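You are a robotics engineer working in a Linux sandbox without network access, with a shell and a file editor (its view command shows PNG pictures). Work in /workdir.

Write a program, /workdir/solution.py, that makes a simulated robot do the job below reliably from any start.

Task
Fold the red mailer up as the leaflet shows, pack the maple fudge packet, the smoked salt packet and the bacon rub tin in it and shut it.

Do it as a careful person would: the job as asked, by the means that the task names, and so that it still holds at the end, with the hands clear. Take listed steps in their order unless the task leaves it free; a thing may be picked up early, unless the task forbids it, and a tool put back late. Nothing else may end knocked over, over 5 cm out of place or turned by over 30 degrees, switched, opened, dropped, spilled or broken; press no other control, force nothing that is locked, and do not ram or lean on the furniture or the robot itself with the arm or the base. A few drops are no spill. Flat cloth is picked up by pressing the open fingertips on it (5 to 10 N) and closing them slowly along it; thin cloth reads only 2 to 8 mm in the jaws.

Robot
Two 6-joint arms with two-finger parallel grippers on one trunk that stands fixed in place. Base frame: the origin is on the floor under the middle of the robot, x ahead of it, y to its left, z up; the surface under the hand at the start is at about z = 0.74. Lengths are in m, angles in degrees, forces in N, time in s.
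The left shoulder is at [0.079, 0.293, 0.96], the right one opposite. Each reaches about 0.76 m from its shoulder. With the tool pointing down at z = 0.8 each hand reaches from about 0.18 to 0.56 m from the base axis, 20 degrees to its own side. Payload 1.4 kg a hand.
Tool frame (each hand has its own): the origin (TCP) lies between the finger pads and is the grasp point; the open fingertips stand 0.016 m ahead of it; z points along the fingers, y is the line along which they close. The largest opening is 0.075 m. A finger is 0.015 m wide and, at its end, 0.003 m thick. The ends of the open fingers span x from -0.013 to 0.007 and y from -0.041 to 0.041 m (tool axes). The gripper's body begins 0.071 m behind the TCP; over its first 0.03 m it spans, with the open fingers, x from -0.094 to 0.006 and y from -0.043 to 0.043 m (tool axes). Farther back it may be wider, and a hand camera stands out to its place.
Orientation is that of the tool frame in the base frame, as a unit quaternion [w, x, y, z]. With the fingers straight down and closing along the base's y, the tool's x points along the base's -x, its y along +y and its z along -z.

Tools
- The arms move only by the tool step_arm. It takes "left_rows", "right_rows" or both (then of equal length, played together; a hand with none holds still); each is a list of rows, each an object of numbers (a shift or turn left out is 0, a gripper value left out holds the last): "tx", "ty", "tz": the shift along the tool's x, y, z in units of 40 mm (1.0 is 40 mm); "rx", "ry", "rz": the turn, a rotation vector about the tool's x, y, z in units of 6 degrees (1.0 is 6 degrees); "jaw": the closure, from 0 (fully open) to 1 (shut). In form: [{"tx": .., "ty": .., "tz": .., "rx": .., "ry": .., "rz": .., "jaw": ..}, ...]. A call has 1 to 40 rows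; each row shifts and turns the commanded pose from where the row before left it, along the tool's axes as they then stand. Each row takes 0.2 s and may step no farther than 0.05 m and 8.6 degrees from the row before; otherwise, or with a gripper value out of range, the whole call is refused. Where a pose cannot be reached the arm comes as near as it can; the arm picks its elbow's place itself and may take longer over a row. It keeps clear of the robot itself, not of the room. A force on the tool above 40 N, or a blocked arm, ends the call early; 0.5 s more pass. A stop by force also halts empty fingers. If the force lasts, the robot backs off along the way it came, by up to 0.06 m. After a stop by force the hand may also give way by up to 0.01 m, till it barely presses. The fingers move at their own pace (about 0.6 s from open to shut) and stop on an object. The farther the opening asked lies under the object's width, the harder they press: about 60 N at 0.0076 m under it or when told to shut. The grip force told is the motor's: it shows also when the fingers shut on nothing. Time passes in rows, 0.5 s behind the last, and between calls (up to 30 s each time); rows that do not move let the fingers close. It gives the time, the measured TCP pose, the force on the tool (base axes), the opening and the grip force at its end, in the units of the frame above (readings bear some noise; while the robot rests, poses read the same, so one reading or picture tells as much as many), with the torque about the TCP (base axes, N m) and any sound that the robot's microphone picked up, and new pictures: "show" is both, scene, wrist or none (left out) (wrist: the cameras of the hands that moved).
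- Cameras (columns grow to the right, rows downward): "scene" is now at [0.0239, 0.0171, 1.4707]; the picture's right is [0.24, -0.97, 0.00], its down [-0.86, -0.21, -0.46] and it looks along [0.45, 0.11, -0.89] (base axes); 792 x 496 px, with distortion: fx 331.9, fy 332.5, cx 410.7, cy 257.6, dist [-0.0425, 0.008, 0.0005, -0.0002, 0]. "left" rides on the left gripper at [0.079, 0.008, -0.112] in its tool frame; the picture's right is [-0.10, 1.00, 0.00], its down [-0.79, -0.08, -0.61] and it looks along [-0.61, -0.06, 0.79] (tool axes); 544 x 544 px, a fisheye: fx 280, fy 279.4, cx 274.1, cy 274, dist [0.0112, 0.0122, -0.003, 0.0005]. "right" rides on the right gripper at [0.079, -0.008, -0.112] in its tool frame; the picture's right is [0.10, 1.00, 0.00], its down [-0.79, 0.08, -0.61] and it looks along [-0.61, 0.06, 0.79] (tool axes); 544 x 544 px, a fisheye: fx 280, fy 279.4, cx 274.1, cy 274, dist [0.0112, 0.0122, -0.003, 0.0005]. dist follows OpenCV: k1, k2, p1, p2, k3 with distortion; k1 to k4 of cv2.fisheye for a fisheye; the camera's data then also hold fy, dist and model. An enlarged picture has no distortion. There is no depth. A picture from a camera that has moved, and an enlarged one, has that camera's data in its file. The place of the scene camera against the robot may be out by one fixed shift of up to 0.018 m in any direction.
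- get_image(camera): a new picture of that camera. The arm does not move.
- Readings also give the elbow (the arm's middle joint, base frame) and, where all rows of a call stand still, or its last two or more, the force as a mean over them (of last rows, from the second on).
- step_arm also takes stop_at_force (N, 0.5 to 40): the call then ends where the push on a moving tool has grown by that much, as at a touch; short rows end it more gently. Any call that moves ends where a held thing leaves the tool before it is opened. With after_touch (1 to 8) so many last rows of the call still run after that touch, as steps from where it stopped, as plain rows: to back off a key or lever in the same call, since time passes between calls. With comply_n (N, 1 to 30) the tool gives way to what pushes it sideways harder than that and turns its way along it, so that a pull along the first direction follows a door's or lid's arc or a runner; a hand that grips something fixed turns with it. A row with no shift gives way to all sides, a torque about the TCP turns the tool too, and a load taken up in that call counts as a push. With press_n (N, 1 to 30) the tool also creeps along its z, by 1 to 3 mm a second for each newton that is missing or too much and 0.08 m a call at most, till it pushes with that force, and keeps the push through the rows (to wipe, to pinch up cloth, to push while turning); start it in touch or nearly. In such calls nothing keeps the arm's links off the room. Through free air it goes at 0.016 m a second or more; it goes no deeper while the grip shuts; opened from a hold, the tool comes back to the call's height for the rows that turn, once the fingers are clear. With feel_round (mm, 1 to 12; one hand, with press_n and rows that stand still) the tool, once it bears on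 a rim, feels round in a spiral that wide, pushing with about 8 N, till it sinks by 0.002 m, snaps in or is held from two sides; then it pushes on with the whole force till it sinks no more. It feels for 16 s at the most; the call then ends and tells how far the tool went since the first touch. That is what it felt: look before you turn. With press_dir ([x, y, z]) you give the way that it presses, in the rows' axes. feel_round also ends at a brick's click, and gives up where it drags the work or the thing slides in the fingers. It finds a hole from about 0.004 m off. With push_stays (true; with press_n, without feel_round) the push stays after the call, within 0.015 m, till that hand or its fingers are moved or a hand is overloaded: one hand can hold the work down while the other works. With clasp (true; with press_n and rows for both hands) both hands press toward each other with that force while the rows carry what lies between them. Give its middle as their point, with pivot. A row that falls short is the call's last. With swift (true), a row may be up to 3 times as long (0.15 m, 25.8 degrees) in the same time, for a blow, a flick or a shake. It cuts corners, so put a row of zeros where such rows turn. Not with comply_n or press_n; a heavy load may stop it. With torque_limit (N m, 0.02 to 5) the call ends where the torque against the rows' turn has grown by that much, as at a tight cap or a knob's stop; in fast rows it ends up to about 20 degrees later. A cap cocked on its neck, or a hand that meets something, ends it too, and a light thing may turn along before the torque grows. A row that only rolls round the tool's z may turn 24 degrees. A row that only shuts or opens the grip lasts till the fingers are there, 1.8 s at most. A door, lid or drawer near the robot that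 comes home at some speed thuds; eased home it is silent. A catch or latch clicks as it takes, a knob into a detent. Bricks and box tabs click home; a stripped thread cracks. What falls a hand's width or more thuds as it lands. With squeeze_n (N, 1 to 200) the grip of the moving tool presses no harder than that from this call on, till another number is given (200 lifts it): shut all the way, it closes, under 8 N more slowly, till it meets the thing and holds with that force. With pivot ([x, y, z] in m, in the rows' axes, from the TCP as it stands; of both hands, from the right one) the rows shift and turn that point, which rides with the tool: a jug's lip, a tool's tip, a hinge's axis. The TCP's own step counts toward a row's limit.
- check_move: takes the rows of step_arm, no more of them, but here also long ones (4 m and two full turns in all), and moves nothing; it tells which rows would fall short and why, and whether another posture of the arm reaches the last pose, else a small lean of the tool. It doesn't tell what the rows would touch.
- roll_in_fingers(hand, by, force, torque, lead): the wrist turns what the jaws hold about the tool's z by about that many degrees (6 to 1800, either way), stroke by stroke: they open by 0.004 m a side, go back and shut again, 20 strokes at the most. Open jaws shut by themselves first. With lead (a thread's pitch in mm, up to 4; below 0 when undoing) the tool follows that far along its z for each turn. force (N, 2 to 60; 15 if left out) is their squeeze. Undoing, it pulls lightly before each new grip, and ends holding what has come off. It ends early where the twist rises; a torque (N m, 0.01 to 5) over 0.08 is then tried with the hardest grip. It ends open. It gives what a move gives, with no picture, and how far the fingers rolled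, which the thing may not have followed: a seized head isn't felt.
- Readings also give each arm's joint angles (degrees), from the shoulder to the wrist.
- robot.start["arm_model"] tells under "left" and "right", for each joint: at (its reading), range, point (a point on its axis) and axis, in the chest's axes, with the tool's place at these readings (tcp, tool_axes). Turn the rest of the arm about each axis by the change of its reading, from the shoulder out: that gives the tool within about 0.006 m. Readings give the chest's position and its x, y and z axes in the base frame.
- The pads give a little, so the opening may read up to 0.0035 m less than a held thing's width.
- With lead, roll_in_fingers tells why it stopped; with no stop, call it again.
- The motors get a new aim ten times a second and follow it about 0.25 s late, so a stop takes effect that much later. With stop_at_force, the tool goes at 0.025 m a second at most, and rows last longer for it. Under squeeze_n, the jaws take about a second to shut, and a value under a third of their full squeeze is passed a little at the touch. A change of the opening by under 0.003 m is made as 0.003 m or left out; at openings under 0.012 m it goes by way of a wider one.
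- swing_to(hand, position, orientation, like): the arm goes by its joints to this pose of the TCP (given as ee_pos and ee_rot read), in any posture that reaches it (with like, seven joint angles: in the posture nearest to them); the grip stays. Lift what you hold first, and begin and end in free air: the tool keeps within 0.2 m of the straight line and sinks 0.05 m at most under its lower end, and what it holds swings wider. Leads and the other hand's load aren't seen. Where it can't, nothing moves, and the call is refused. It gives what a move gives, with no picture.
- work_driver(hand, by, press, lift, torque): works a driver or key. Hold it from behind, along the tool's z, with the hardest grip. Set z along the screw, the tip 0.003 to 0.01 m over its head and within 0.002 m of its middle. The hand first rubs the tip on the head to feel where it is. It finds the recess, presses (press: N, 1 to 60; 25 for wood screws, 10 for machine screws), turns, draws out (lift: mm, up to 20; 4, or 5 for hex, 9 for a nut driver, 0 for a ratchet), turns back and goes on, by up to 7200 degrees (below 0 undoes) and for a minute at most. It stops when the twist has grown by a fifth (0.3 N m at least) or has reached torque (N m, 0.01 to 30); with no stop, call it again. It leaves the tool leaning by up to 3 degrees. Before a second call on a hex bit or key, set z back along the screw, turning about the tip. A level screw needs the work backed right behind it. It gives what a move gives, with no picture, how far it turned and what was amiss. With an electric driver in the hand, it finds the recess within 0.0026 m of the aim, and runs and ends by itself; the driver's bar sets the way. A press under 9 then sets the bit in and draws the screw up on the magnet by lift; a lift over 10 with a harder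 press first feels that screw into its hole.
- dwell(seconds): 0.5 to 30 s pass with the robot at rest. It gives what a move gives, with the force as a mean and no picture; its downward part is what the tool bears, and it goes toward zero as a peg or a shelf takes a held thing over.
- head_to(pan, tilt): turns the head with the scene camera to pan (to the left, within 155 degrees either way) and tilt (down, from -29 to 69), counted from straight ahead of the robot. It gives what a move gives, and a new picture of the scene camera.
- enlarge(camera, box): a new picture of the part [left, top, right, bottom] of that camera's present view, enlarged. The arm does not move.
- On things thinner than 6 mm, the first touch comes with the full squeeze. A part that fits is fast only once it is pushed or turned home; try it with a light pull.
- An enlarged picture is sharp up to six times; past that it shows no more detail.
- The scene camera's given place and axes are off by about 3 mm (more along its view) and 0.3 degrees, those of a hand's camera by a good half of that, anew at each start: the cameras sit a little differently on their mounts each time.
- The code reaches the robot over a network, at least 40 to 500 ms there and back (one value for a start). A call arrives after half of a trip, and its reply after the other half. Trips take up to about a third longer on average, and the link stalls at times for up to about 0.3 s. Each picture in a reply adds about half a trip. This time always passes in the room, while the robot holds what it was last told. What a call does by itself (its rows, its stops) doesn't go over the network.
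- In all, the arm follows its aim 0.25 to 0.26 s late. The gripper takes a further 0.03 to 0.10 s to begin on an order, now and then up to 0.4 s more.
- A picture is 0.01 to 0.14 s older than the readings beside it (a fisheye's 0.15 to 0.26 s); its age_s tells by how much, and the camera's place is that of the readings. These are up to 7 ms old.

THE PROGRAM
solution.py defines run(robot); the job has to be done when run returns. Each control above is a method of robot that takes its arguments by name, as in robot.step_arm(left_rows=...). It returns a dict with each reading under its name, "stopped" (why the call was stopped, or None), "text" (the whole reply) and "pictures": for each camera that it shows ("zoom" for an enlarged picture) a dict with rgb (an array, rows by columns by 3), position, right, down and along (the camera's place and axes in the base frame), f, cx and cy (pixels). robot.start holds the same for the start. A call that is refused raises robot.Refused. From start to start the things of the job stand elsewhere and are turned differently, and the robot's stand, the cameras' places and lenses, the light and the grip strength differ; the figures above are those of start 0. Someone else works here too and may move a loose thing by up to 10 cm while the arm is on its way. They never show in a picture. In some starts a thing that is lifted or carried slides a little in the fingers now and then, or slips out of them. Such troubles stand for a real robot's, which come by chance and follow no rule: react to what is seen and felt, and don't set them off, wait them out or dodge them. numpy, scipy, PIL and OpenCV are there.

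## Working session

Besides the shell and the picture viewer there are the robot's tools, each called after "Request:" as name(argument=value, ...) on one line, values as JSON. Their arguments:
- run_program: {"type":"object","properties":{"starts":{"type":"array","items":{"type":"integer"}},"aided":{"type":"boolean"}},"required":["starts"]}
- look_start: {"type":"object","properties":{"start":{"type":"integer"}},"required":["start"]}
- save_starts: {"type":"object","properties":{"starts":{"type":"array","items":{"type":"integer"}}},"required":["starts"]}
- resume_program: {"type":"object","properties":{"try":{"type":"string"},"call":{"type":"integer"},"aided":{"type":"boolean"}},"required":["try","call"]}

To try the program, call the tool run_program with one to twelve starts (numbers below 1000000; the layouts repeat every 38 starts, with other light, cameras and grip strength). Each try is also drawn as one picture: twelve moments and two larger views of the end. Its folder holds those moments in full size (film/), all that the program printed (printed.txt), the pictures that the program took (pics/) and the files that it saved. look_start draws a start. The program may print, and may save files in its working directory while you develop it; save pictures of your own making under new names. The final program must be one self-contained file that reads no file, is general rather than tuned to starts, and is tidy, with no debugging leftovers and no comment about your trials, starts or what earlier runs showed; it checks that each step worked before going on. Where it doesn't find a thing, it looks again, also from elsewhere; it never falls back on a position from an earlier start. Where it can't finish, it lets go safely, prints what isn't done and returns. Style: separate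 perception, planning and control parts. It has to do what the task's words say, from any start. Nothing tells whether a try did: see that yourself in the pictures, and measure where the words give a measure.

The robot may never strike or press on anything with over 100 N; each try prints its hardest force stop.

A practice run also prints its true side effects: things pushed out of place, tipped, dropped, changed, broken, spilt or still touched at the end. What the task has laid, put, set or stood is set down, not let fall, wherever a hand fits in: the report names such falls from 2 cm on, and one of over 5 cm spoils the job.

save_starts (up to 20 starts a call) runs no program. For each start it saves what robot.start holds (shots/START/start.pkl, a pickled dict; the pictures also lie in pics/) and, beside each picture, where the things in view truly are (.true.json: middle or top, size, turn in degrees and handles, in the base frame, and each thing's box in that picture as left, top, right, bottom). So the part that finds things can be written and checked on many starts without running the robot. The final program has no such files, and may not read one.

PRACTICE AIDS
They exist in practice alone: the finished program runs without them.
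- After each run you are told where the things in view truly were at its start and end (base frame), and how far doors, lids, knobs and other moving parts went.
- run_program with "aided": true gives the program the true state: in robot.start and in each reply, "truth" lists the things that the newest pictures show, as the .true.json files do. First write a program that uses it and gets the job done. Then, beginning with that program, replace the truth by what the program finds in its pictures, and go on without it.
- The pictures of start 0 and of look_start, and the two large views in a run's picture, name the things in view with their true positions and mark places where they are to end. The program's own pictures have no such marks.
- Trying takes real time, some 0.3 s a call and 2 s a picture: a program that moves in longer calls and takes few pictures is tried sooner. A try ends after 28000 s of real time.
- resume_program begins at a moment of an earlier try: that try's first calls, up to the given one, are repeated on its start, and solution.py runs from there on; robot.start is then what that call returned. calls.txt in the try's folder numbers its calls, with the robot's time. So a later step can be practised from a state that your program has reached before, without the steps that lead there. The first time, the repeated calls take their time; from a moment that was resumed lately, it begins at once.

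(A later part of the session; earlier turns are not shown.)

```bash
cd /workdir; ls; ls dev dev/src runs; cat dev/src/00_head.py dev/src/10_model.py
```

```text
__pycache__
dev
pics
runs
shots
solution.py
start0
view
dev:
base.py
ctl0.py
fit0.py
g1.py
geo.py
geom.py
k1.py
k2.py
k3.py
k4.py
lib0.py
mk0.sh
old
rect.py
res.pkl
sheet.py
src
summ.py
v1.py
v2.py

dev/src:
00_head.py
10_model.py
20_control.py
30_vision.py

runs:
003_start0
004_start0
005_start17
006_start17
006_start29
007_start17
008_start17
009_start17
010_start17
011_start131
011_start17
011_start55
011_start93
012_start131
012_start17
012_start55
012_start93
013_start131
013_start17
013_start55
013_start93
014_start17
014_start55
014_start93
015_start17
015_start55
"""Folds the red mailer, packs the two packets and the tin in it and shuts it.

Lengths are in millimetres, angles in degrees and forces in newtons. The world frame is the
robot's base frame, lifted to the table top. The mailer's frame lies under the middle of its
bottom, with x to the right, y toward the lid and z up. A hand's frame is the tool frame, moved
to the ends of the fingers.
"""
import cv2
import numpy as np
from scipy.spatial.transform import Rotation

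HANDS = ("left", "right")
TABLE_HEIGHT = 740.0
X, Y, Z = np.eye(3)


class Failure(Exception):
    """A step of the job could not be done."""


# ==========================================================================================
# Geometry
# ==========================================================================================

def vec(*values):
    return np.array(values, float)


def norm(v):
    return float(np.linalg.norm(v))


def unit(v):
    return np.asarray(v, float) / norm(v)


def sin(degrees):
    return np.sin(np.radians(degrees))


def cos(degrees):
    return np.cos(np.radians(degrees))


def wrap(degrees):
    return (degrees + 180.0) % 360.0 - 180.0


def bearing(v):
    return float(np.degrees(np.arctan2(v[1], v[0])))


def cross(a, b):
    return a[..., [1, 2, 0]] * b[..., [2, 0, 1]] - a[..., [2, 0, 1]] * b[..., [1, 2, 0]]


def skew(v):
    return np.array([[0.0, -v[2], v[1]], [v[2], 0.0, -v[0]], [-v[1], v[0], 0.0]])


def rot_exp(w):
    """Rotation matrix of a rotation vector in radians."""
    angle = float(np.sqrt(w[0] * w[0] + w[1] * w[1] + w[2] * w[2]))
    if angle < 1e-12:
        return np.eye(3)
    k = skew(np.asarray(w) / angle)
    return np.eye(3) + np.sin(angle) * k + (1 - np.cos(angle)) * (k @ k)


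def rot_log(R):
    """Rotation vector in radians of a rotation matrix."""
    v = np.array([R[2, 1] - R[1, 2], R[0, 2] - R[2, 0], R[1, 0] - R[0, 1]]) / 2
    sine, cosine = norm(v), (np.trace(R) - 1) / 2
    if cosine < -0.99:
        return Rotation.from_matrix(R).as_rotvec()
    return v if sine < 1e-9 else v * np.arctan2(sine, cosine) / sine


def turn(axis, degrees):
    return rot_exp(unit(axis) * np.radians(degrees))


def world_point(metres):
    """A point given in the robot's base frame, in the world frame."""
    return np.asarray(metres, float) * 1000 - TABLE_HEIGHT * Z


class Pose:
    """A rigid frame: origin p and axes R."""

    def __init__(self, p=(0, 0, 0), R=None):
        self.p = np.asarray(p, float)
        self.R = np.eye(3) if R is None else R

    @staticmethod
    def flat(x, y, yaw):
        return Pose((x, y, 0), turn(Z, yaw))

    @staticmethod
    def hinged(point, axis, degrees):
        """The motion that turns about an axis through a point."""
        R = turn(axis, degrees)
        return Pose(point - R @ point, R)

    @property
    def yaw(self):
        return bearing(self.R[:, 0])

    def __matmul__(self, other):
        return Pose(self.p + self.R @ other.p, self.R @ other.R)

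    def __call__(self, points):
        return np.asarray(points, float) @ self.R.T + self.p

    def inverse(self):
        return Pose(-self.R.T @ self.p, self.R.T)

    def shifted(self, shift):
        return Pose(self.p + shift, self.R)

    def nudged(self, twist):
        """Shifted by twist[:3] and turned about its own origin by twist[3:] (radians)."""
        return Pose(self.p + twist[:3], rot_exp(twist[3:]) @ self.R)

    def twist_to(self, other):
        return np.r_[other.p - self.p, rot_log(other.R @ self.R.T)]


# ==========================================================================================
# Models of the mailer and of the robot
# ==========================================================================================

CARD = 2.6
LEFT, RIGHT = -1, 1
SIDE_NAME = {LEFT: "left", RIGHT: "right"}


class Panel:
    """A stiff part of the blank: its outline as it lies flat, and the crease that carries it."""

    def __init__(self, parent, hinge, outward, outline):
        self.parent = parent
        self.hinge = vec(*hinge, CARD / 2)
        self.outward = vec(*outward, 0)
        self.axis = cross(self.outward, Z)
        outline = np.array(outline, float)
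        if np.sum(outline[:, 0] * np.roll(outline[:, 1], -1) - outline[:, 1] * np.roll(outline[:, 0], -1)) < 0:
            outline = outline[::-1]
        self.outline = np.c_[outline, np.full(len(outline), CARD / 2)]


def mailer_panels():
    """The panels of the blank, each after the one that it hangs on."""
    def across(half):
        return half + [(-x, y) for x, y in half[::-1] if x]

    def along(half):
        return half + [(x, -y) for x, y in half[::-1]]

    panels = {
        "bottom": Panel(None, (0, 0), (1, 0), across([(98.3, -56.5), (98.3, 56.5)])),
        "front wall": Panel("bottom", (0, -56.5), (0, -1), across(
            [(0, -108.5), (6, -110.5), (9.5, -115), (10, -119), (95.3, -119), (95.3, -56.5)])),
        "back wall": Panel("bottom", (0, 56.5), (0, 1), across([(95.3, 56.5), (95.3, 119.6)])),
        "lid": Panel("back wall", (0, 119.6), (0, 1), across([(87.6, 119.6), (87.6, 229.3)])),
        "tuck flap": Panel("lid", (0, 229.3), (0, 1), across(
            [(82.7, 229.3), (82.7, 263), (81, 271.5), (76.3, 278.7), (69, 283.5), (60.7, 285.2)])),
    }
    ear = [(95, 59.5), (143.5, 59.5), (147.5, 63.5), (147.5, 101.7), (122.5, 115.3), (95, 117.3)]
    wing = [(87.3, 121.5), (97, 123), (106, 127.5), (115, 134), (124, 143.5), (141.3, 168),
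            (141.3, 203), (87.3, 222)]
    right_half = {
        "front ear": ("front wall", (95, -88), [(x, -y) for x, y in ear]),
        "back ear": ("back wall", (95, 88), ear),
        "outer wall": ("bottom", (98.3, 0), along([(98.3, 58), (161.4, 58)])),
        "wall top": ("outer wall", (161.4, 0), along([(161.4, 54), (168.1, 54)])),
        "inner wall": ("wall top", (168.1, 0), along([(168.1, 53.7), (230.4, 50.8)])),
        "lid wing": ("lid", (87.3, 175), wing),
    }
    for side, prefix in SIDE_NAME.items():
        for name, (parent, hinge, outline) in right_half.items():
            parent = f"{prefix} {parent}" if parent in right_half else parent
            panels[f"{prefix} {name}"] = Panel(parent, (side * hinge[0], hinge[1]), (side, 0),
                                               [(side * x, y) for x, y in outline])
    return panels


PANELS = mailer_panels()
CREASES = [name for name in PANELS if name != "bottom"]


def part(side, name):
    return f"{SIDE_NAME[side]} {name}"


def fold(angles):
    """For each panel, the motion that takes it from the flat blank to its folded place."""
    motions = {"bottom": Pose()}
    for name in CREASES:
        panel, angle = PANELS[name], angles.get(name, 0.0)
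        motions[name] = motions[panel.parent]
        if angle:
            motions[name] = motions[name] @ Pose.hinged(panel.hinge, panel.axis, angle)
    return motions


class Chain:
    """Kinematics of one arm as its motors read it. Joint angles are in radians."""

    JOINTS = [0, 1, 3, 4, 5, 6]
    FINGER_END = 16.0

    def __init__(self, model, chest):
        self.q0 = np.radians(model["at"])[self.JOINTS]
        self.limits = np.radians(model["range"])[self.JOINTS]
        self.points = chest(np.array(model["point"])[self.JOINTS] * 1000)
        self.axes = np.array([chest.R @ unit(model["axis"][i]) for i in self.JOINTS])
        axes = Rotation.from_matrix(np.array(model["tool_axes"]).T).as_matrix()
        self.hand = chest @ Pose(np.array(model["tcp"]) * 1000, axes) @ Pose(self.FINGER_END * Z)
        self._k = np.array([skew(axis) for axis in self.axes])
        self._kk = self._k @ self._k

    def links(self, q):
        """The hand's pose, and a point on each joint's axis with the axis itself."""
        d = (q - self.q0)[:, None, None]
        turns = np.eye(3) + np.sin(d) * self._k + (1 - np.cos(d)) * self._kk
        R, t = np.eye(3), np.zeros(3)
        axes, points = np.empty((6, 3)), np.empty((6, 3))
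        for i in range(6):
            axes[i], points[i] = R @ self.axes[i], R @ self.points[i] + t
            R = R @ turns[i]
            t = points[i] - R @ self.points[i]
        return Pose(t, R) @ self.hand, points, axes

    def forward(self, q):
        """The hand's pose and its Jacobian."""
        hand, points, axes = self.links(q)
        return hand, np.vstack([cross(axes, hand.p - points).T, axes.T])

    def inverse(self, goal, q, forward=None, margin=0.0):
        """The joint angles that come nearest to the goal from the guess q, and the miss."""
        forward = forward or self.forward
        weight = vec(1, 1, 1, 100, 100, 100)
        low, high = self.limits[:, 0] + margin, self.limits[:, 1] - margin
        q = np.clip(q, low, high)
        for _ in range(40):
            hand, J = forward(q)
            error, J = hand.twist_to(goal) * weight, J * weight[:, None]
            slope = J.T @ error
            J = J * ~((q <= low) & (slope < 0) | (q >= high) & (slope > 0))
            step = np.linalg.solve(J.T @ J + (10 + 2 * norm(error)) * np.eye(6), J.T @ error)
            size = np.abs(step).max()
            if size < 2e-5:
                break
            q = np.clip(q + step * min(1.0, 0.4 / size), low, high)
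        return q, norm(error)

    def guess(self, goal):
        """An elbow-up posture from which the inverse kinematics find the goal."""
        azimuth = np.radians(bearing(goal.p - self.points[0]))
        if self.axes[0][2] < 0:
            azimuth = -azimuth
        return np.r_[azimuth, np.radians([40, 85, 55, 90, 0])]
```

```bash
cd /workdir; cat dev/src/20_control.py
```

```text
# ==========================================================================================
# Control
# ==========================================================================================

OPEN = 75.0


class Blocked(Failure):
    """The robot ended a motion early."""


class Way:
    """A point of a hand's path: its pose, the force that it is to exert there and its opening."""

    def __init__(self, pose, force=(0, 0, 0), width=None):
        self.pose, self.force, self.width = pose, np.asarray(force, float), width


class Arm:
    """One arm. It turns paths into rows that allow for its soft and sticky joints."""

    STIFFNESS = vec(80, 80, 80, 10, 10, 10) * 1000
    DEAD_BAND = np.radians([0.35, 1.5, 0.95, 0.8, 0.8, 0.8])
    LIMIT_MARGIN = np.radians(2.0)
    FINGER_SPHERES = [(0, 1.5, -6, 8), (-4, 3, -17, 12), (-11, 4, -33, 18), (-6, 8, -55, 17), (-34, 8, -58, 22),
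                      (-12, 10, -76, 21), (-42, 10, -78, 21), (-72, 10, -80, 21)]
    GRIPPER_SPHERES = [(x, y, -102, 27) for x in (-16, -44, -72) for y in (-22, 22)] + [
        (-44, 0, -135, 36), (-44, 0, -170, 36), (15, 0, -138, 15), (38, 0, -138, 15), (60, 0, -138, 15),
        (89, 0, -140, 24)]

    def __init__(self, name, start):
        self.name = name
        chest = Pose(world_point(start["chest position"]), np.array(start["chest axes"]).T)
        self.chain = Chain(start["arm_model"][name], chest)
        self.joint_offsets, self.stand = np.zeros(6), Pose()
        self.bands = np.array([self.DEAD_BAND, self.DEAD_BAND])
        self.read(start)
        self.restart()
        self.width_sent = self.width

    def read(self, reply):
        w, x, y, z = reply[f"{self.name}_ee_rot"]
        tool = Pose(world_point(reply[f"{self.name}_ee_pos"]), Rotation.from_quat([x, y, z, w]).as_matrix())
        self.reading = tool @ Pose(Chain.FINGER_END * Z)
        joints = np.radians(reply[f"{self.name}_joint angles"])[Chain.JOINTS]
        self.q = self.chain.inverse(self.reading, joints)[0]
        self.width = reply[f"{self.name}_width"] * 1000
        self.sensed_force = np.array(reply[f"{self.name}_contact_force"], float)

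    def restart(self):
        """Take the pose that is read as the one that is commanded."""
        self.aim, self.aim_q, self.goal_q = self.reading, self.q, self.q
        self.heading, self.force = np.zeros(6), np.zeros(3)

    def forward(self, q):
        """The hand's true pose at these joint readings, and its Jacobian."""
        hand, J = self.chain.forward(q + self.joint_offsets)
        return self.stand @ hand, J

    @property
    def pose(self):
        return self.forward(self.q)[0]

    @property
    def goal(self):
        return self.forward(self.goal_q)[0]

    def solve(self, pose, q=None):
        """Joint readings for a true pose, and by how much they miss it."""
        return self.chain.inverse(pose, self.chain.guess(pose) if q is None else q, self.forward, self.LIMIT_MARGIN)

    def spheres(self, q=None, width=None):
        """Centres and radii of spheres that cover the arm and its gripper."""
        hand, points, _ = self.chain.links((self.q if q is None else q) + self.joint_offsets)
        half = (self.width if width is None else width) / 2
        gripper = [(x, side * (half + y), z, r) for side in (-1, 1) for x, y, z, r in self.FINGER_SPHERES]
        gripper = np.array(gripper + self.GRIPPER_SPHERES)
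        centres, radii = [hand(gripper[:, :3])], [gripper[:, 3]]
        for joint, count, radius in ((1, 6, 50), (2, 7, 44), (3, 2, 40), (4, 2, 38)):
            centres.append(np.linspace(points[joint], points[joint + 1], count))
            radii.append(np.full(count, radius))
        return self.stand(np.vstack(centres)), np.concatenate(radii)

    def rows_along(self, ways, step, swing):
        """Rows for straight lines from way to way, at most `step` mm and `swing` degrees each."""
        rows, pose, force, width = [], self.goal, self.force, self.width_sent
        for way in ways:
            twist, end_width = pose.twist_to(way.pose), width if way.width is None else way.width
            count = int(max(norm(twist[:3]) / step, np.degrees(norm(twist[3:])) / swing,
                            norm(way.force - force) / 5, abs(end_width - width) / 25) + 0.99) or 1
            for share in np.arange(1, count + 1) / count:
                q = self.solve(pose.nudged(twist * share), self.goal_q)[0]
                rows += self._rows_to(q, force + (way.force - force) * share)
                self._set_width(rows[-1], width + (end_width - width) * share, share == 1)
            pose, force, width = way.pose, way.force, end_width
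        return rows

    def rows_by_joints(self, ways, step, swing):
        """Rows for a journey through free air, on which the joints turn evenly."""
        rows = []
        for way in ways:
            first, last = self.goal_q, self.solve(way.pose)[0]
            shift = norm(way.pose.p - self.goal.p)
            count = int(max(shift / step, np.degrees(np.abs(last - first).max()) / swing)) + 1
            begin = len(rows)
            for share in np.arange(1, count + 1) / count:
                rows += self._rows_to(first + (last - first) * share, way.force)
            if way.width is not None:
                self._set_width(rows[begin], way.width, True)
        return rows

    def _set_width(self, row, width, exact):
        if abs(width - self.width_sent) > (0.01 if exact else 3.5):
            self.width_sent = width
            row["jaw"] = float(np.clip(1 - width / OPEN, 0, 1))

    def _rows_to(self, q, force):
        """Aim beyond q by the joints' dead bands and by what the force bends them."""
        self.heading = np.clip(self.heading + (q - self.goal_q) / np.radians(0.15), -1, 1)
        self.goal_q, self.force = q, force
        bend = self.chain.forward(q)[1][:3].T @ force / self.STIFFNESS
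        aim_q = q + bend + self.heading * np.where(self.heading > 0, *self.bands)
        self.aim_q = np.clip(aim_q, *self.chain.limits.T)
        aim = self.chain.forward(self.aim_q)[0]
        to_tool = Pose(-Chain.FINGER_END * Z)
        change = (self.aim @ to_tool).inverse() @ aim @ to_tool
        self.aim = aim
        spin = rot_log(change.R)
        count = int(max(norm(change.p) / 49, np.degrees(norm(spin)) / 8.5)) + 1
        rows = []
        for i in range(count):
            shift = rot_exp(spin * i / count).T @ change.p
            values = np.r_[shift / 40, np.degrees(spin) / 6] / count
            rows.append(dict(zip(("tx", "ty", "tz", "rx", "ry", "rz"), values.tolist())))
        return rows

    def learn_dead_bands(self):
        """At rest in free air, each joint trails its aim by its dead band."""
        trail = (self.aim_q - self.q) * self.heading
        for i in np.flatnonzero(np.abs(self.heading) == 1):
            band = self.bands[int(self.heading[i] < 0)]
            band[i] += 0.6 * (np.clip(trail[i], 0.2 * self.DEAD_BAND[i], 2 * self.DEAD_BAND[i]) - band[i])


class Body:
    """The robot: moves the two arms together and keeps their readings."""

    def __init__(self, robot):
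        self.robot = robot
        self.arms = {name: Arm(name, robot.start) for name in HANDS}
        self.heard = ""

    def move(self, paths, step=12.0, swing=5.0, rest=1):
        """Lead each hand in straight lines along its ways, then rest for some rows."""
        self._play({hand: self.arms[hand].rows_along(ways, step, swing) for hand, ways in paths.items()}, rest)

    def travel(self, paths, step=35.0, swing=7.0, rest=2):
        """Take each hand through free air to its ways."""
        self._play({hand: self.arms[hand].rows_by_joints(ways, step, swing) for hand, ways in paths.items()}, rest)
        if rest >= 2:
            for hand in paths:
                self.arms[hand].learn_dead_bands()

    def wait(self, seconds):
        self._note(self.robot.dwell(seconds=seconds))

    def _play(self, rows, rest):
        count = max(map(len, rows.values())) + rest
        rows = {hand: own + [{}] * (count - len(own)) for hand, own in rows.items()}
        for first in range(0, count, 40):
            reply = self.robot.step_arm(**{f"{hand}_rows": own[first:first + 40] for hand, own in rows.items()})
            self._note(reply)
            if reply["stopped"]:
                for hand in rows:
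                    self.arms[hand].restart()
                raise Blocked(reply["stopped"])

    def _note(self, reply):
        self.heard += reply["text"]
        for arm in self.arms.values():
            arm.read(reply)
```

```bash
cd /workdir; cat dev/src/30_vision.py; cat dev/base.py dev/geom.py dev/sheet.py
```

```text
# ==========================================================================================
# Perception: pictures, and the fit of the mailer's model to them
# ==========================================================================================

RED = 0.23


class Picture:
    """One picture with its lens, and the camera's place as the robot gives it."""

    def __init__(self, camera, data):
        self.camera, self.data = camera, data
        self.given = Pose(world_point(data["position"]), np.stack([data["right"], data["down"], data["along"]], 1))
        self.pose = self.given
        self.focal = vec(data["f"], data.get("fy", data["f"]))
        self.centre = vec(data["cx"], data["cy"])
        self.rgb = cv2.GaussianBlur(data["rgb"].astype(np.float32), (0, 0), 0.8)
        self.size = vec(*self.rgb.shape[1::-1])
        total = self.rgb.sum(2)
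        self.redness = (self.rgb[..., 0] - self.rgb[..., 1]) / (total + 15)
        self.shade = np.log(total + 15)

    def project(self, points):
        local = (points - self.pose.p) @ self.pose.R
        radius, depth = np.hypot(local[..., 0], local[..., 1]) + 1e-9, local[..., 2]
        k = self.data.get("dist", np.zeros(4))
        if self.data.get("model") == "fisheye":
            angle = np.arctan2(radius, depth)
            scale = angle * np.polyval([k[3], k[2], k[1], k[0], 1], angle ** 2) / radius
        else:
            depth = np.maximum(depth, 1.0)
            scale = np.polyval([k[1], k[0], 1], np.minimum(radius / depth, 2) ** 2) / depth
        return local[..., :2] * scale[..., None] * self.focal + self.centre

    def contains(self, pixels, margin=3):
        inside = ((pixels > margin) & (pixels < self.size - 1 - margin)).all(-1)
        if self.data.get("model") == "fisheye":
            inside &= np.linalg.norm(pixels - self.centre, axis=-1) < 1.07 * self.focal[0]
        return inside

    @staticmethod
    def sample(image, pixels):
        pixels = pixels.astype(np.float32)
        return cv2.remap(image, pixels[..., 0], pixels[..., 1], cv2.INTER_LINEAR, borderMode=cv2.BORDER_REPLICATE)


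def inside_outline(points, outline):
    """Which of the points lie inside the polygon, going by x and y."""
    a, b = outline, np.roll(outline, -1, 0)
    x, y = points[:, None, 0], points[:, None, 1]
    crossing = a[:, 0] + (y - a[:, 1]) * (b[:, 0] - a[:, 0]) / (b[:, 1] - a[:, 1] + 1e-9)
    return (((a[:, 1] > y) != (b[:, 1] > y)) & (x < crossing)).sum(1) % 2 == 1


def first_hits(eye, rays, places):
    """How far each ray goes till it meets a panel, and that panel's normal."""
    distance, normal = np.full(len(rays), np.inf), np.zeros_like(rays)
    for name, place in places.items():
        outline = PANELS[name].outline
        origin, local = place.inverse()(eye), rays @ place.R
        reach = (CARD / 2 - origin[2]) / (local[:, 2] + 1e-12)
        points = origin + local * reach[:, None]
        near = (points[:, :2] > outline[:, :2].min(0)) & (points[:, :2] < outline[:, :2].max(0))
        hit = np.flatnonzero(near.all(1) & (reach > 0) & (reach < distance))
        hit = hit[inside_outline(points[hit], outline)]
        distance[hit], normal[hit] = reach[hit], place.R[:, 2]
    return distance, normal


def hidden_by(spheres, eye, points):
    """Which of the points the eye cannot see for the spheres."""
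    centres, radii = spheres
    distance = np.linalg.norm(points - eye, axis=1)
    along = (points - eye) / distance[:, None] @ (centres - eye).T
    off = np.sum((centres - eye) ** 2, 1) - along ** 2
    around_eye = np.linalg.norm(centres - eye, axis=1) < radii + 20
    return ((off < radii ** 2) & (along > 0) & (along < distance[:, None]) & ~around_eye).any(1)


def outline_samples(outline, spacing=4.0):
    """Points along a polygon's sides, clear of its corners, and the outward normals there."""
    points, normals = [], []
    for a, b in zip(outline, np.roll(outline, -1, 0)):
        count = int(norm(b - a) / spacing) - 1
        if count > 0:
            points += list(np.linspace(a, b, count + 2)[1:-1])
            normals += [unit(cross(b - a, Z))] * count
    return np.array(points), np.array(normals)


EDGE_SAMPLES = {name: outline_samples(panel.outline) for name, panel in PANELS.items()}


class Edges:
    """The points on the panels' edges that a picture should show."""

    def __init__(self, picture, places, spheres, names=PANELS):
        eye = picture.pose.p
        points = np.vstack([places[name](EDGE_SAMPLES[name][0]) for name in names])
        outward = np.vstack([EDGE_SAMPLES[name][1] @ places[name].R.T for name in names])
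        counts = [len(EDGE_SAMPLES[name][0]) for name in names]
        normal = np.repeat([places[name].R[:, 2] for name in names], counts, 0)
        panel = np.repeat(list(names), counts)

        distance = np.linalg.norm(points - eye, axis=1)
        rays = (points - eye) / distance[:, None]
        away = cross(rays, cross(outward, normal))
        facing = np.linalg.norm(away, axis=1)
        away *= (np.sign(np.sum(away * outward, 1)) / (facing + 1e-9))[:, None]
        rim = normal * np.sign(np.sum(normal * away, 1))[:, None] * CARD / 2
        beside = points + rim + 2.5 * away - eye
        behind, behind_normal = first_hits(eye, beside / np.linalg.norm(beside, axis=1)[:, None], places)
        on_red = np.isfinite(behind)
        same_face = (np.abs(np.sum(behind_normal * normal, 1)) > 0.8) & (behind < distance + 14)
        seen = (first_hits(eye, rays, places)[0] > distance - 5) & (behind > distance - 12) & ~same_face
        points = points + rim * ~on_red[:, None]
        seen &= (facing > 0.3) & picture.contains(picture.project(points), 6) & ~hidden_by(spheres, eye, points)

        self.points, self.on_red, self.panel = points[seen], on_red[seen], panel[seen]
        self.pixels = picture.project(self.points)
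        slopes = np.stack([picture.project(self.points + 0.05 * axis) - self.pixels for axis in (X, Y, Z)], 2) / 0.05
        along = np.einsum("nij,nj->ni", slopes, cross(outward, normal)[seen])
        across = along[:, ::-1] * [1, -1] / (np.linalg.norm(along, axis=1)[:, None] + 1e-12)
        self.across = across * np.sign(np.einsum("ni,nij,nj->n", across, slopes, away[seen]))[:, None]
        self.gradient = np.einsum("ni,nij->nj", self.across, slopes)
        self.scale = np.linalg.norm(self.gradient, axis=1)

    def responses(self, picture, reach):
        """How well an edge of the expected kind shows at offsets across each point's edge."""
        offsets = np.arange(-reach - 3, reach + 3.1, 0.5)
        pixels = self.pixels[:, None] + offsets[:, None] * self.across[:, None]
        redness, shade = picture.sample(picture.redness, pixels), picture.sample(picture.shade, pixels)
        inner, outer = redness[:, :-12] > RED, redness[:, 12:] > RED
        rim = (redness[:, 4:-8] - redness[:, 8:-4]) * (inner & ~outer) / 0.15
        step = np.abs(shade[:, 4:-8] - shade[:, 8:-4]) * (inner & outer) / 0.15
        response = np.where(self.on_red[:, None], step, rim) * picture.contains(pixels[:, 6:-6])
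        return offsets[6:-6], response

    def find(self, picture, reach):
        """For each point the offset of the best edge within its reach, and whether there is one."""
        offsets, response = self.responses(picture, int(reach.max()) + 1)
        peak = np.zeros_like(response, bool)
        peak[:, 1:-1] = (response[:, 1:-1] >= response[:, :-2]) & (response[:, 1:-1] > response[:, 2:])
        nearness = np.exp(-0.5 * (offsets / reach[:, None]) ** 2) * (np.abs(offsets) <= reach[:, None])
        score = np.sqrt(np.clip(response, 0, 2)) * nearness * (peak & (response > 0.35))
        rows, best = np.arange(len(score)), np.clip(score.argmax(1), 1, len(offsets) - 2)
        before, at, after = (response[rows, best + i] for i in (-1, 0, 1))
        fraction = np.clip(0.5 * (before - after) / np.minimum(before - 2 * at + after, -1e-6), -1, 1)
        return offsets[best] + 0.5 * fraction, score.max(1) > 0


class Tracker:
    """One estimate of the mailer's place and creases and of the errors of cameras and arms.

    The state holds, in millimetres and radians: the mailer's x, y and yaw; its crease angles;
    the scene camera's error; for each arm the offsets of its joints, of its stand and of its
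    camera; and the play in the joints of the arm that took the newest picture.
    """

    PLACE, SCENE, PLAY = slice(0, 3), slice(19, 25), slice(61, 67)
    CREASE = {name: 3 + i for i, name in enumerate(CREASES)}
    JOINTS = {"left": slice(25, 31), "right": slice(43, 49)}
    STAND = {"left": slice(31, 37), "right": slice(49, 55)}
    MOUNT = {"left": slice(37, 43), "right": slice(55, 61)}
    PLAY_SPREAD = np.radians(0.12)
    STAND_PIVOT = vec(400, 0, 0)

    def __init__(self, arms):
        self.arms = arms
        arm = np.r_[[np.radians(1.8)] * 6, [1.5] * 3, [0.004] * 3, [1.2] * 3, [0.003] * 3]
        spread = np.r_[100, 100, 1, [0.01] * len(CREASES), [9] * 3, [0.006] * 3, arm, arm, [self.PLAY_SPREAD] * 6]
        self.state, self.cover = np.zeros(len(spread)), np.diag(spread ** 2)

    @property
    def place(self):
        x, y, yaw = self.state[self.PLACE]
        return Pose.flat(x, y, np.degrees(yaw))

    @property
    def angles(self):
        return {name: float(np.degrees(self.state[i])) for name, i in self.CREASE.items()}

    def spread(self, crease):
        return float(np.degrees(np.sqrt(self.cover[self.CREASE[crease], self.CREASE[crease]])))

    def panel_places(self, angles=None):
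        place = self.place
        return {name: place @ motion for name, motion in fold(angles or self.angles).items()}

    def spheres(self):
        centres, radii = zip(*(arm.spheres() for arm in self.arms.values()))
        return np.vstack(centres), np.concatenate(radii)

    def _forget(self, index, value, spread):
        self.cover[index, :] = self.cover[:, index] = 0
        self.state[index], self.cover[index, index] = value, spread ** 2

    def expect_place(self, place, shift, swing):
        for i, (value, spread) in enumerate(zip((*place.p[:2], np.radians(place.yaw)),
                                                (shift, shift, np.radians(swing)))):
            self._forget(i, value, spread)

    def expect_angle(self, crease, angle, spread):
        self._forget(self.CREASE[crease], np.radians(angle), np.radians(spread))

    def loosen(self, shift=2.0, swing=1.0, bend=1.0):
        """Allow for small motions since the last picture."""
        self.cover[:19, :19] += np.diag(np.r_[shift, shift, np.radians(swing), [np.radians(bend)] * 16] ** 2)

    def place_camera(self, picture):
        """Set the picture's camera, and the arms, to where the estimate has them."""
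        for hand, arm in self.arms.items():
            arm.joint_offsets = self.state[self.JOINTS[hand]].copy()
            arm.stand = Pose(self.STAND_PIVOT).nudged(self.state[self.STAND[hand]]) @ Pose(-self.STAND_PIVOT)
        if picture.camera == "scene":
            picture.pose = picture.given.nudged(self.state[self.SCENE])
        else:
            arm = self.arms[picture.camera]
            mount = arm.reading.inverse() @ picture.given @ Pose().nudged(self.state[self.MOUNT[arm.name]])
            picture.pose = arm.forward(arm.q + self.state[self.PLAY])[0] @ mount

    def _jacobian(self, picture, edges, places):
        """How each edge point's offset in the picture changes with the state."""
        g, points = edges.gradient, edges.points
        H = np.zeros((len(points), len(self.state)))

        def about(pivot):
            return cross(points - pivot, g)

        H[:, :2], H[:, 2] = g[:, :2], about(self.place.p)[:, 2]
        carried = {name: edges.panel == name for name in PANELS}
        for name in CREASES[::-1]:
            panel, place = PANELS[name], places[name]
            H[:, self.CREASE[name]] = about(place(panel.hinge)) @ (place.R @ panel.axis) * carried[name]
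            carried[panel.parent] = carried[panel.parent] | carried[name]
        if picture.camera == "scene":
            H[:, self.SCENE] = -np.c_[g, about(picture.pose.p)]
            return H
        hand, arm = picture.camera, self.arms[picture.camera]
        _, pivots, axes = arm.chain.links(arm.q + arm.joint_offsets)
        H[:, self.JOINTS[hand]] = H[:, self.PLAY] = -np.stack([about(p) @ a for p, a in zip(pivots, axes)], 1)
        H[:, self.STAND[hand]] = -np.c_[g, about(self.STAND_PIVOT)]
        H[:, self.MOUNT[hand]] = -np.c_[g @ picture.pose.R, about(picture.pose.p) @ picture.pose.R]
        return H

    def fit(self, picture):
        """Fit the estimate to a picture. Gives the share of the expected edges that it shows.

        The estimate stays as it was where too few of them are found.
        """
        for index in range(self.PLAY.start, self.PLAY.stop):
            self._forget(index, 0.0, self.PLAY_SPREAD)
        prior, information = self.state.copy(), np.linalg.inv(self.cover)
        spheres, share = self.spheres(), 0.0
        for trust in (2.5, 1.6, 1.0, 0.5, 0.25, 0.1, 0.0):
            self.place_camera(picture)
            places = self.panel_places()
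            edges = Edges(picture, places, spheres)
            if len(edges.points) < 40:
                share = 0.0
                break
            H = self._jacobian(picture, edges, places)
            noise = np.hypot(0.5, np.where(edges.on_red, 1.2, 0.4) * edges.scale)
            reach = np.clip(trust * np.sqrt(np.sum(H @ self.cover * H, 1)) + 2.5 * noise, 2, 50)
            offsets, found = edges.find(picture, reach)
            step = np.zeros(len(prior))
            for width in (1.0, 0.7, 0.5, 0.35, 0.3):
                misfit = (offsets - H @ step) / np.maximum(width * reach, noise)
                weight = found / (1 + misfit ** 2) ** 2 / (3 * noise) ** 2
                posterior = information + (H.T * weight) @ H
                step = np.linalg.solve(posterior, H.T @ (weight * offsets) + information @ (prior - self.state))
            self.state = self.state + step
            share = float(np.mean((found & (np.abs(offsets - H @ step) < 2 * noise))[~edges.on_red]))
        if share > 0.55:
            self.cover = np.linalg.inv(posterior)
        else:
            self.state = prior
        self.state[self.PLAY] = 0
        self.place_camera(picture)
        return share


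import pickle,glob
for f in ('00_head','10_model','20_control'): exec(open(f'/workdir/dev/src/{f}.py').read())
exec(open('/workdir/dev/geom.py').read())
np.set_printoptions(precision=1,suppress=True,linewidth=200)
START=pickle.load(open('/workdir/shots/17/start.pkl','rb'));ARMS={h:Arm(h,START) for h in HANDS}
def pointing(lx,ly,cam):
    z=unit([np.tan(np.radians(lx)),np.tan(np.radians(ly)),-1]);x=vec(cos(cam),sin(cam),0);x=unit(x-Z*(x@z)/z[2]);return np.stack([x,cross(z,x),z],1)
def ev(title,xc,angles,yc=0,yaw=-90,pic=None,**hands):
    box=Pose.flat(xc,yc,yaw);qs={};ws={};s=title+': '
    for h,(p,R,w) in hands.items():
        qs[h],m=ARMS[h].solve(box@Pose(p,R));ws[h]=w;s+=f'{h[0]} {np.degrees(qs[h]).round().astype(int)}'+(f' MISS {m:.0f} ' if m>1 else ' ')
    o=clear(ARMS,qs,ws,box,angles);print(s,' '.join(f'{k}={v:.0f}' for k,v in o.items() if v<(100 if k=='hands' else 12)))
    if pic is not None: pic.append(draw(ARMS,qs,ws,box,angles,title))
def save(pic,cols=2):
    while len(pic)%cols: pic.append(pic[0]*0)
    cv2.imwrite('/workdir/view/a.png',np.vstack([np.hstack(pic[i:i+cols]) for i in range(0,len(pic),cols)]))
for f in sorted(glob.glob('/workdir/dev/src/3*.py')): exec(open(f).read())
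import json
def truth_of(n):
    o={}
    for f in glob.glob(f'/workdir/shots/{n}/pics/*.true.json'):
        j=json.load(open(f))
        for t in (j if isinstance(j,list) else j['things']): o[t['name']]=t
    return o
def overlay(tr,pic):
    e=Edges(pic,tr.panel_places(),tr.spheres());o=pic.data['rgb'][...,::-1].copy()
    if len(e.points):
        off,f=e.find(pic,np.full(len(e.points),3.))
        for p,g,r in zip(e.pixels,f,e.on_red): cv2.circle(o,tuple(p.round().astype(int).tolist()),1,((255,255,0) if r else (0,255,0)) if g else (255,0,0),-1)
    return o
# offline clearance tool; exec'd after the source parts
from scipy.spatial import cKDTree, ConvexHull
def hull_pts(V,ds=5):
    V=np.array(V,float);h=ConvexHull(V);o=[]
    for a,b,c in V[h.simplices]:
        n=int(max(norm(b-a),norm(c-a),norm(c-b))/ds)+1
        i,j=np.mgrid[0:n+1,0:n+1];m=i+j<=n;o.append(a+np.outer(i[m]/n,b-a)+np.outer(j[m]/n,c-a))
    P=np.vstack(o);return P[np.unique((P/ (ds*.7)).round().astype(int),axis=0,return_index=True)[1]]
def boxv(x,y,z): return [(a,b,c) for a in x for b in y for c in z]
_lv=[(0,-5.5,3),(-27,-28,7),(-60,-56,19),(-84,-92,25)]
_FV=[[(x,y,z) for z,x0,t in _lv[i:i+2] for x in (x0,6.5) for y in (0,t)] for i in range(3)]
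_F=np.vstack([hull_pts(v,3 if i==0 else 5) for i,v in enumerate(_FV)])
_cyl=[(-44+30*cos(a),30*sin(a),z) for a in range(0,360,30) for z in (-116,-216)]
_BV=[boxv((-94,6),(-43,43),(-116,-87)),_cyl,boxv((-14,76),(-10,10),(-143,-133)),boxv((74,104),(-16,16),(-155,-124))]
_B=np.vstack([hull_pts(v,7) for v in _BV])
def hand_cloud(T,w):
    return T(np.vstack([(_F+[0,w/2,0])*[1,s,1] for s in(1,-1)])),T(_B)
def sph(c,r,n=150):
    i=np.arange(n)+.5;p=np.arccos(1-2*i/n);t=np.pi*(1+5**.5)*i;return c+r*np.c_[np.cos(t)*np.sin(p),np.sin(t)*np.sin(p),np.cos(p)]
def arm_cloud(ch,q):
    T,P,A=ch.links(q);o=[]
    for a,b,r in ((P[1],P[2],40),(P[2],P[3],36),(P[3],P[4],36),(P[4],P[5],34)):
        for s in np.linspace(0,1,int(norm(b-a)/20)+2): o.append(sph(a+(b-a)*s,r,60))
    return np.vstack(o)
def panel_dist(P,name,M):
    L=M.inverse()(P);O=PANELS[name].outline[:,:2];a=O;b=np.roll(O,-1,0);d=b-a
    t=np.clip(((L[:,None,:2]-a)*d).sum(2)/(d*d).sum(1),0,1);e=np.linalg.norm(L[:,None,:2]-a-t[...,None]*d,axis=2).min(1)
    ins=(((a[:,1]>L[:,None,1])!=(b[:,1]>L[:,None,1]))&(L[:,None,0]<a[:,0]+(L[:,None,1]-a[:,1])*d[:,0]/(d[:,1]+1e-9))).sum(1)%2==1
    return np.hypot(e*~ins,L[:,2]-1.3)-1.3
def short(n): return ''.join(w[0] for w in n.split()) if ' ' in n else n
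def clear(arms,qs,ws,box,angles,tipfree=22):
    """returns dict of clearances"""
    o={};cl={};M=fold(angles)
    for h,q in qs.items():
        ch=arms[h].chain;T=ch.forward(q)[0];F,B=hand_cloud(T,ws[h]);A=arm_cloud(ch,q);cl[h]=np.vstack([F,B,A])
        far=np.vstack([F[T.inverse()(F)[:,2]<-tipfree],B,A]);o[h[0]+':table']=far[:,2].min()
        near=far[(far[:,2]<260)&(np.abs(far[:,:2]-box.p[:2]).max(1)<330)]
        for n in PANELS:
            Mn=box@M[n];c=Mn(PANELS[n].outline);m=((near>c.min(0)-25)&(near<c.max(0)+25)).all(1)
            if m.any(): o[h[0]+':'+short(n)]=panel_dist(near[m],n,Mn).min()
        o[h[0]+':lim']=np.degrees(np.minimum(q-ch.limits[:,0],ch.limits[:,1]-q)).min()
    if len(cl)==2: o['hands']=cKDTree(cl['left']).query(cl['right'],distance_upper_bound=150)[0].min()
    return o
def draw(arms,qs,ws,box,angles,title='',views=((-25,35),(90,5)),size=330,scale=.62):
    M=fold(angles);ims=[]
    for az,el in views:
        f=vec(cos(el)*cos(az),cos(el)*sin(az),-sin(el));r=unit(cross(f,Z));d=cross(f,r);c=box.p+[0,0,110]
        pr=lambda P:np.c_[(P-c)@r*scale+size/2,(P-c)@d*scale+size/2];items=[]
        for n,p in PANELS.items():
            P=(box@M[n])(p.outline);k=.55+.45*abs((box@M[n]).R[:,2]@unit(vec(-.4,.3,.8)));items.append(((P@f).mean()+(300 if P[:,2].max()<4 else 0),pr(P),(50*k,50*k,230*k)))
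        for h,q in qs.items():
            ch=arms[h].chain;T,Pj,_=ch.links(q);col=(150,90,40) if h=='left' else (40,130,60)
            for V in [(np.array(v)+[0,ws[h]/2,0])*[1,s,1] for v in _FV for s in(1,-1)]+_BV:
                P=T(V);items.append(((P@f).mean(),cv2.convexHull(pr(P).astype('f4'))[:,0],col))
            for i in(2,3,4):
                P=np.vstack([sph(Pj[i],35,40),sph(Pj[i+1],35,40)]);items.append(((P@f).mean(),cv2.convexHull(pr(P).astype('f4'))[:,0],tuple(x+70 for x in col)))
        im=np.full((size,size,3),235,np.uint8)
        for _,u,col in sorted(items,key=lambda t:-t[0]):
            u=u.round().astype(np.int32);cv2.fillPoly(im,[u],col);cv2.polylines(im,[u],True,(0,0,0))
        ims.append(im)
    im=np.hstack(ims);cv2.putText(im,title,(3,14),0,.5,(0,0,0));return im
import cv2,numpy as np,glob,sys
# usage: sheet.py run pattern [cols] [scale] [first] [last]
d=sorted(glob.glob(f'runs/{sys.argv[1]}*'))[-1]; fs=sorted(glob.glob(d+'/pics/*'+sys.argv[2]+'*.png'))
cols=int(sys.argv[3]) if len(sys.argv)>3 else 4; sc=float(sys.argv[4]) if len(sys.argv)>4 else .5
if len(sys.argv)>5: fs=fs[int(sys.argv[5]):int(sys.argv[6]) if len(sys.argv)>6 else None]
ims=[]
for f in fs:
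    im=cv2.resize(cv2.imread(f),None,fx=sc,fy=sc,interpolation=cv2.INTER_AREA); cv2.putText(im,f.split('/')[-1][:-4],(3,14),0,.5,(0,255,255),1); ims.append(im)
H=max(i.shape[0] for i in ims);Wd=max(i.shape[1] for i in ims); rows=-(-len(ims)//cols)
o=np.zeros((rows*H,cols*Wd,3),np.uint8)
for k,i in enumerate(ims): o[k//cols*H:k//cols*H+i.shape[0],k%cols*Wd:k%cols*Wd+i.shape[1]]=i
cv2.imwrite('view/a.png',o); print(d,len(fs))
```

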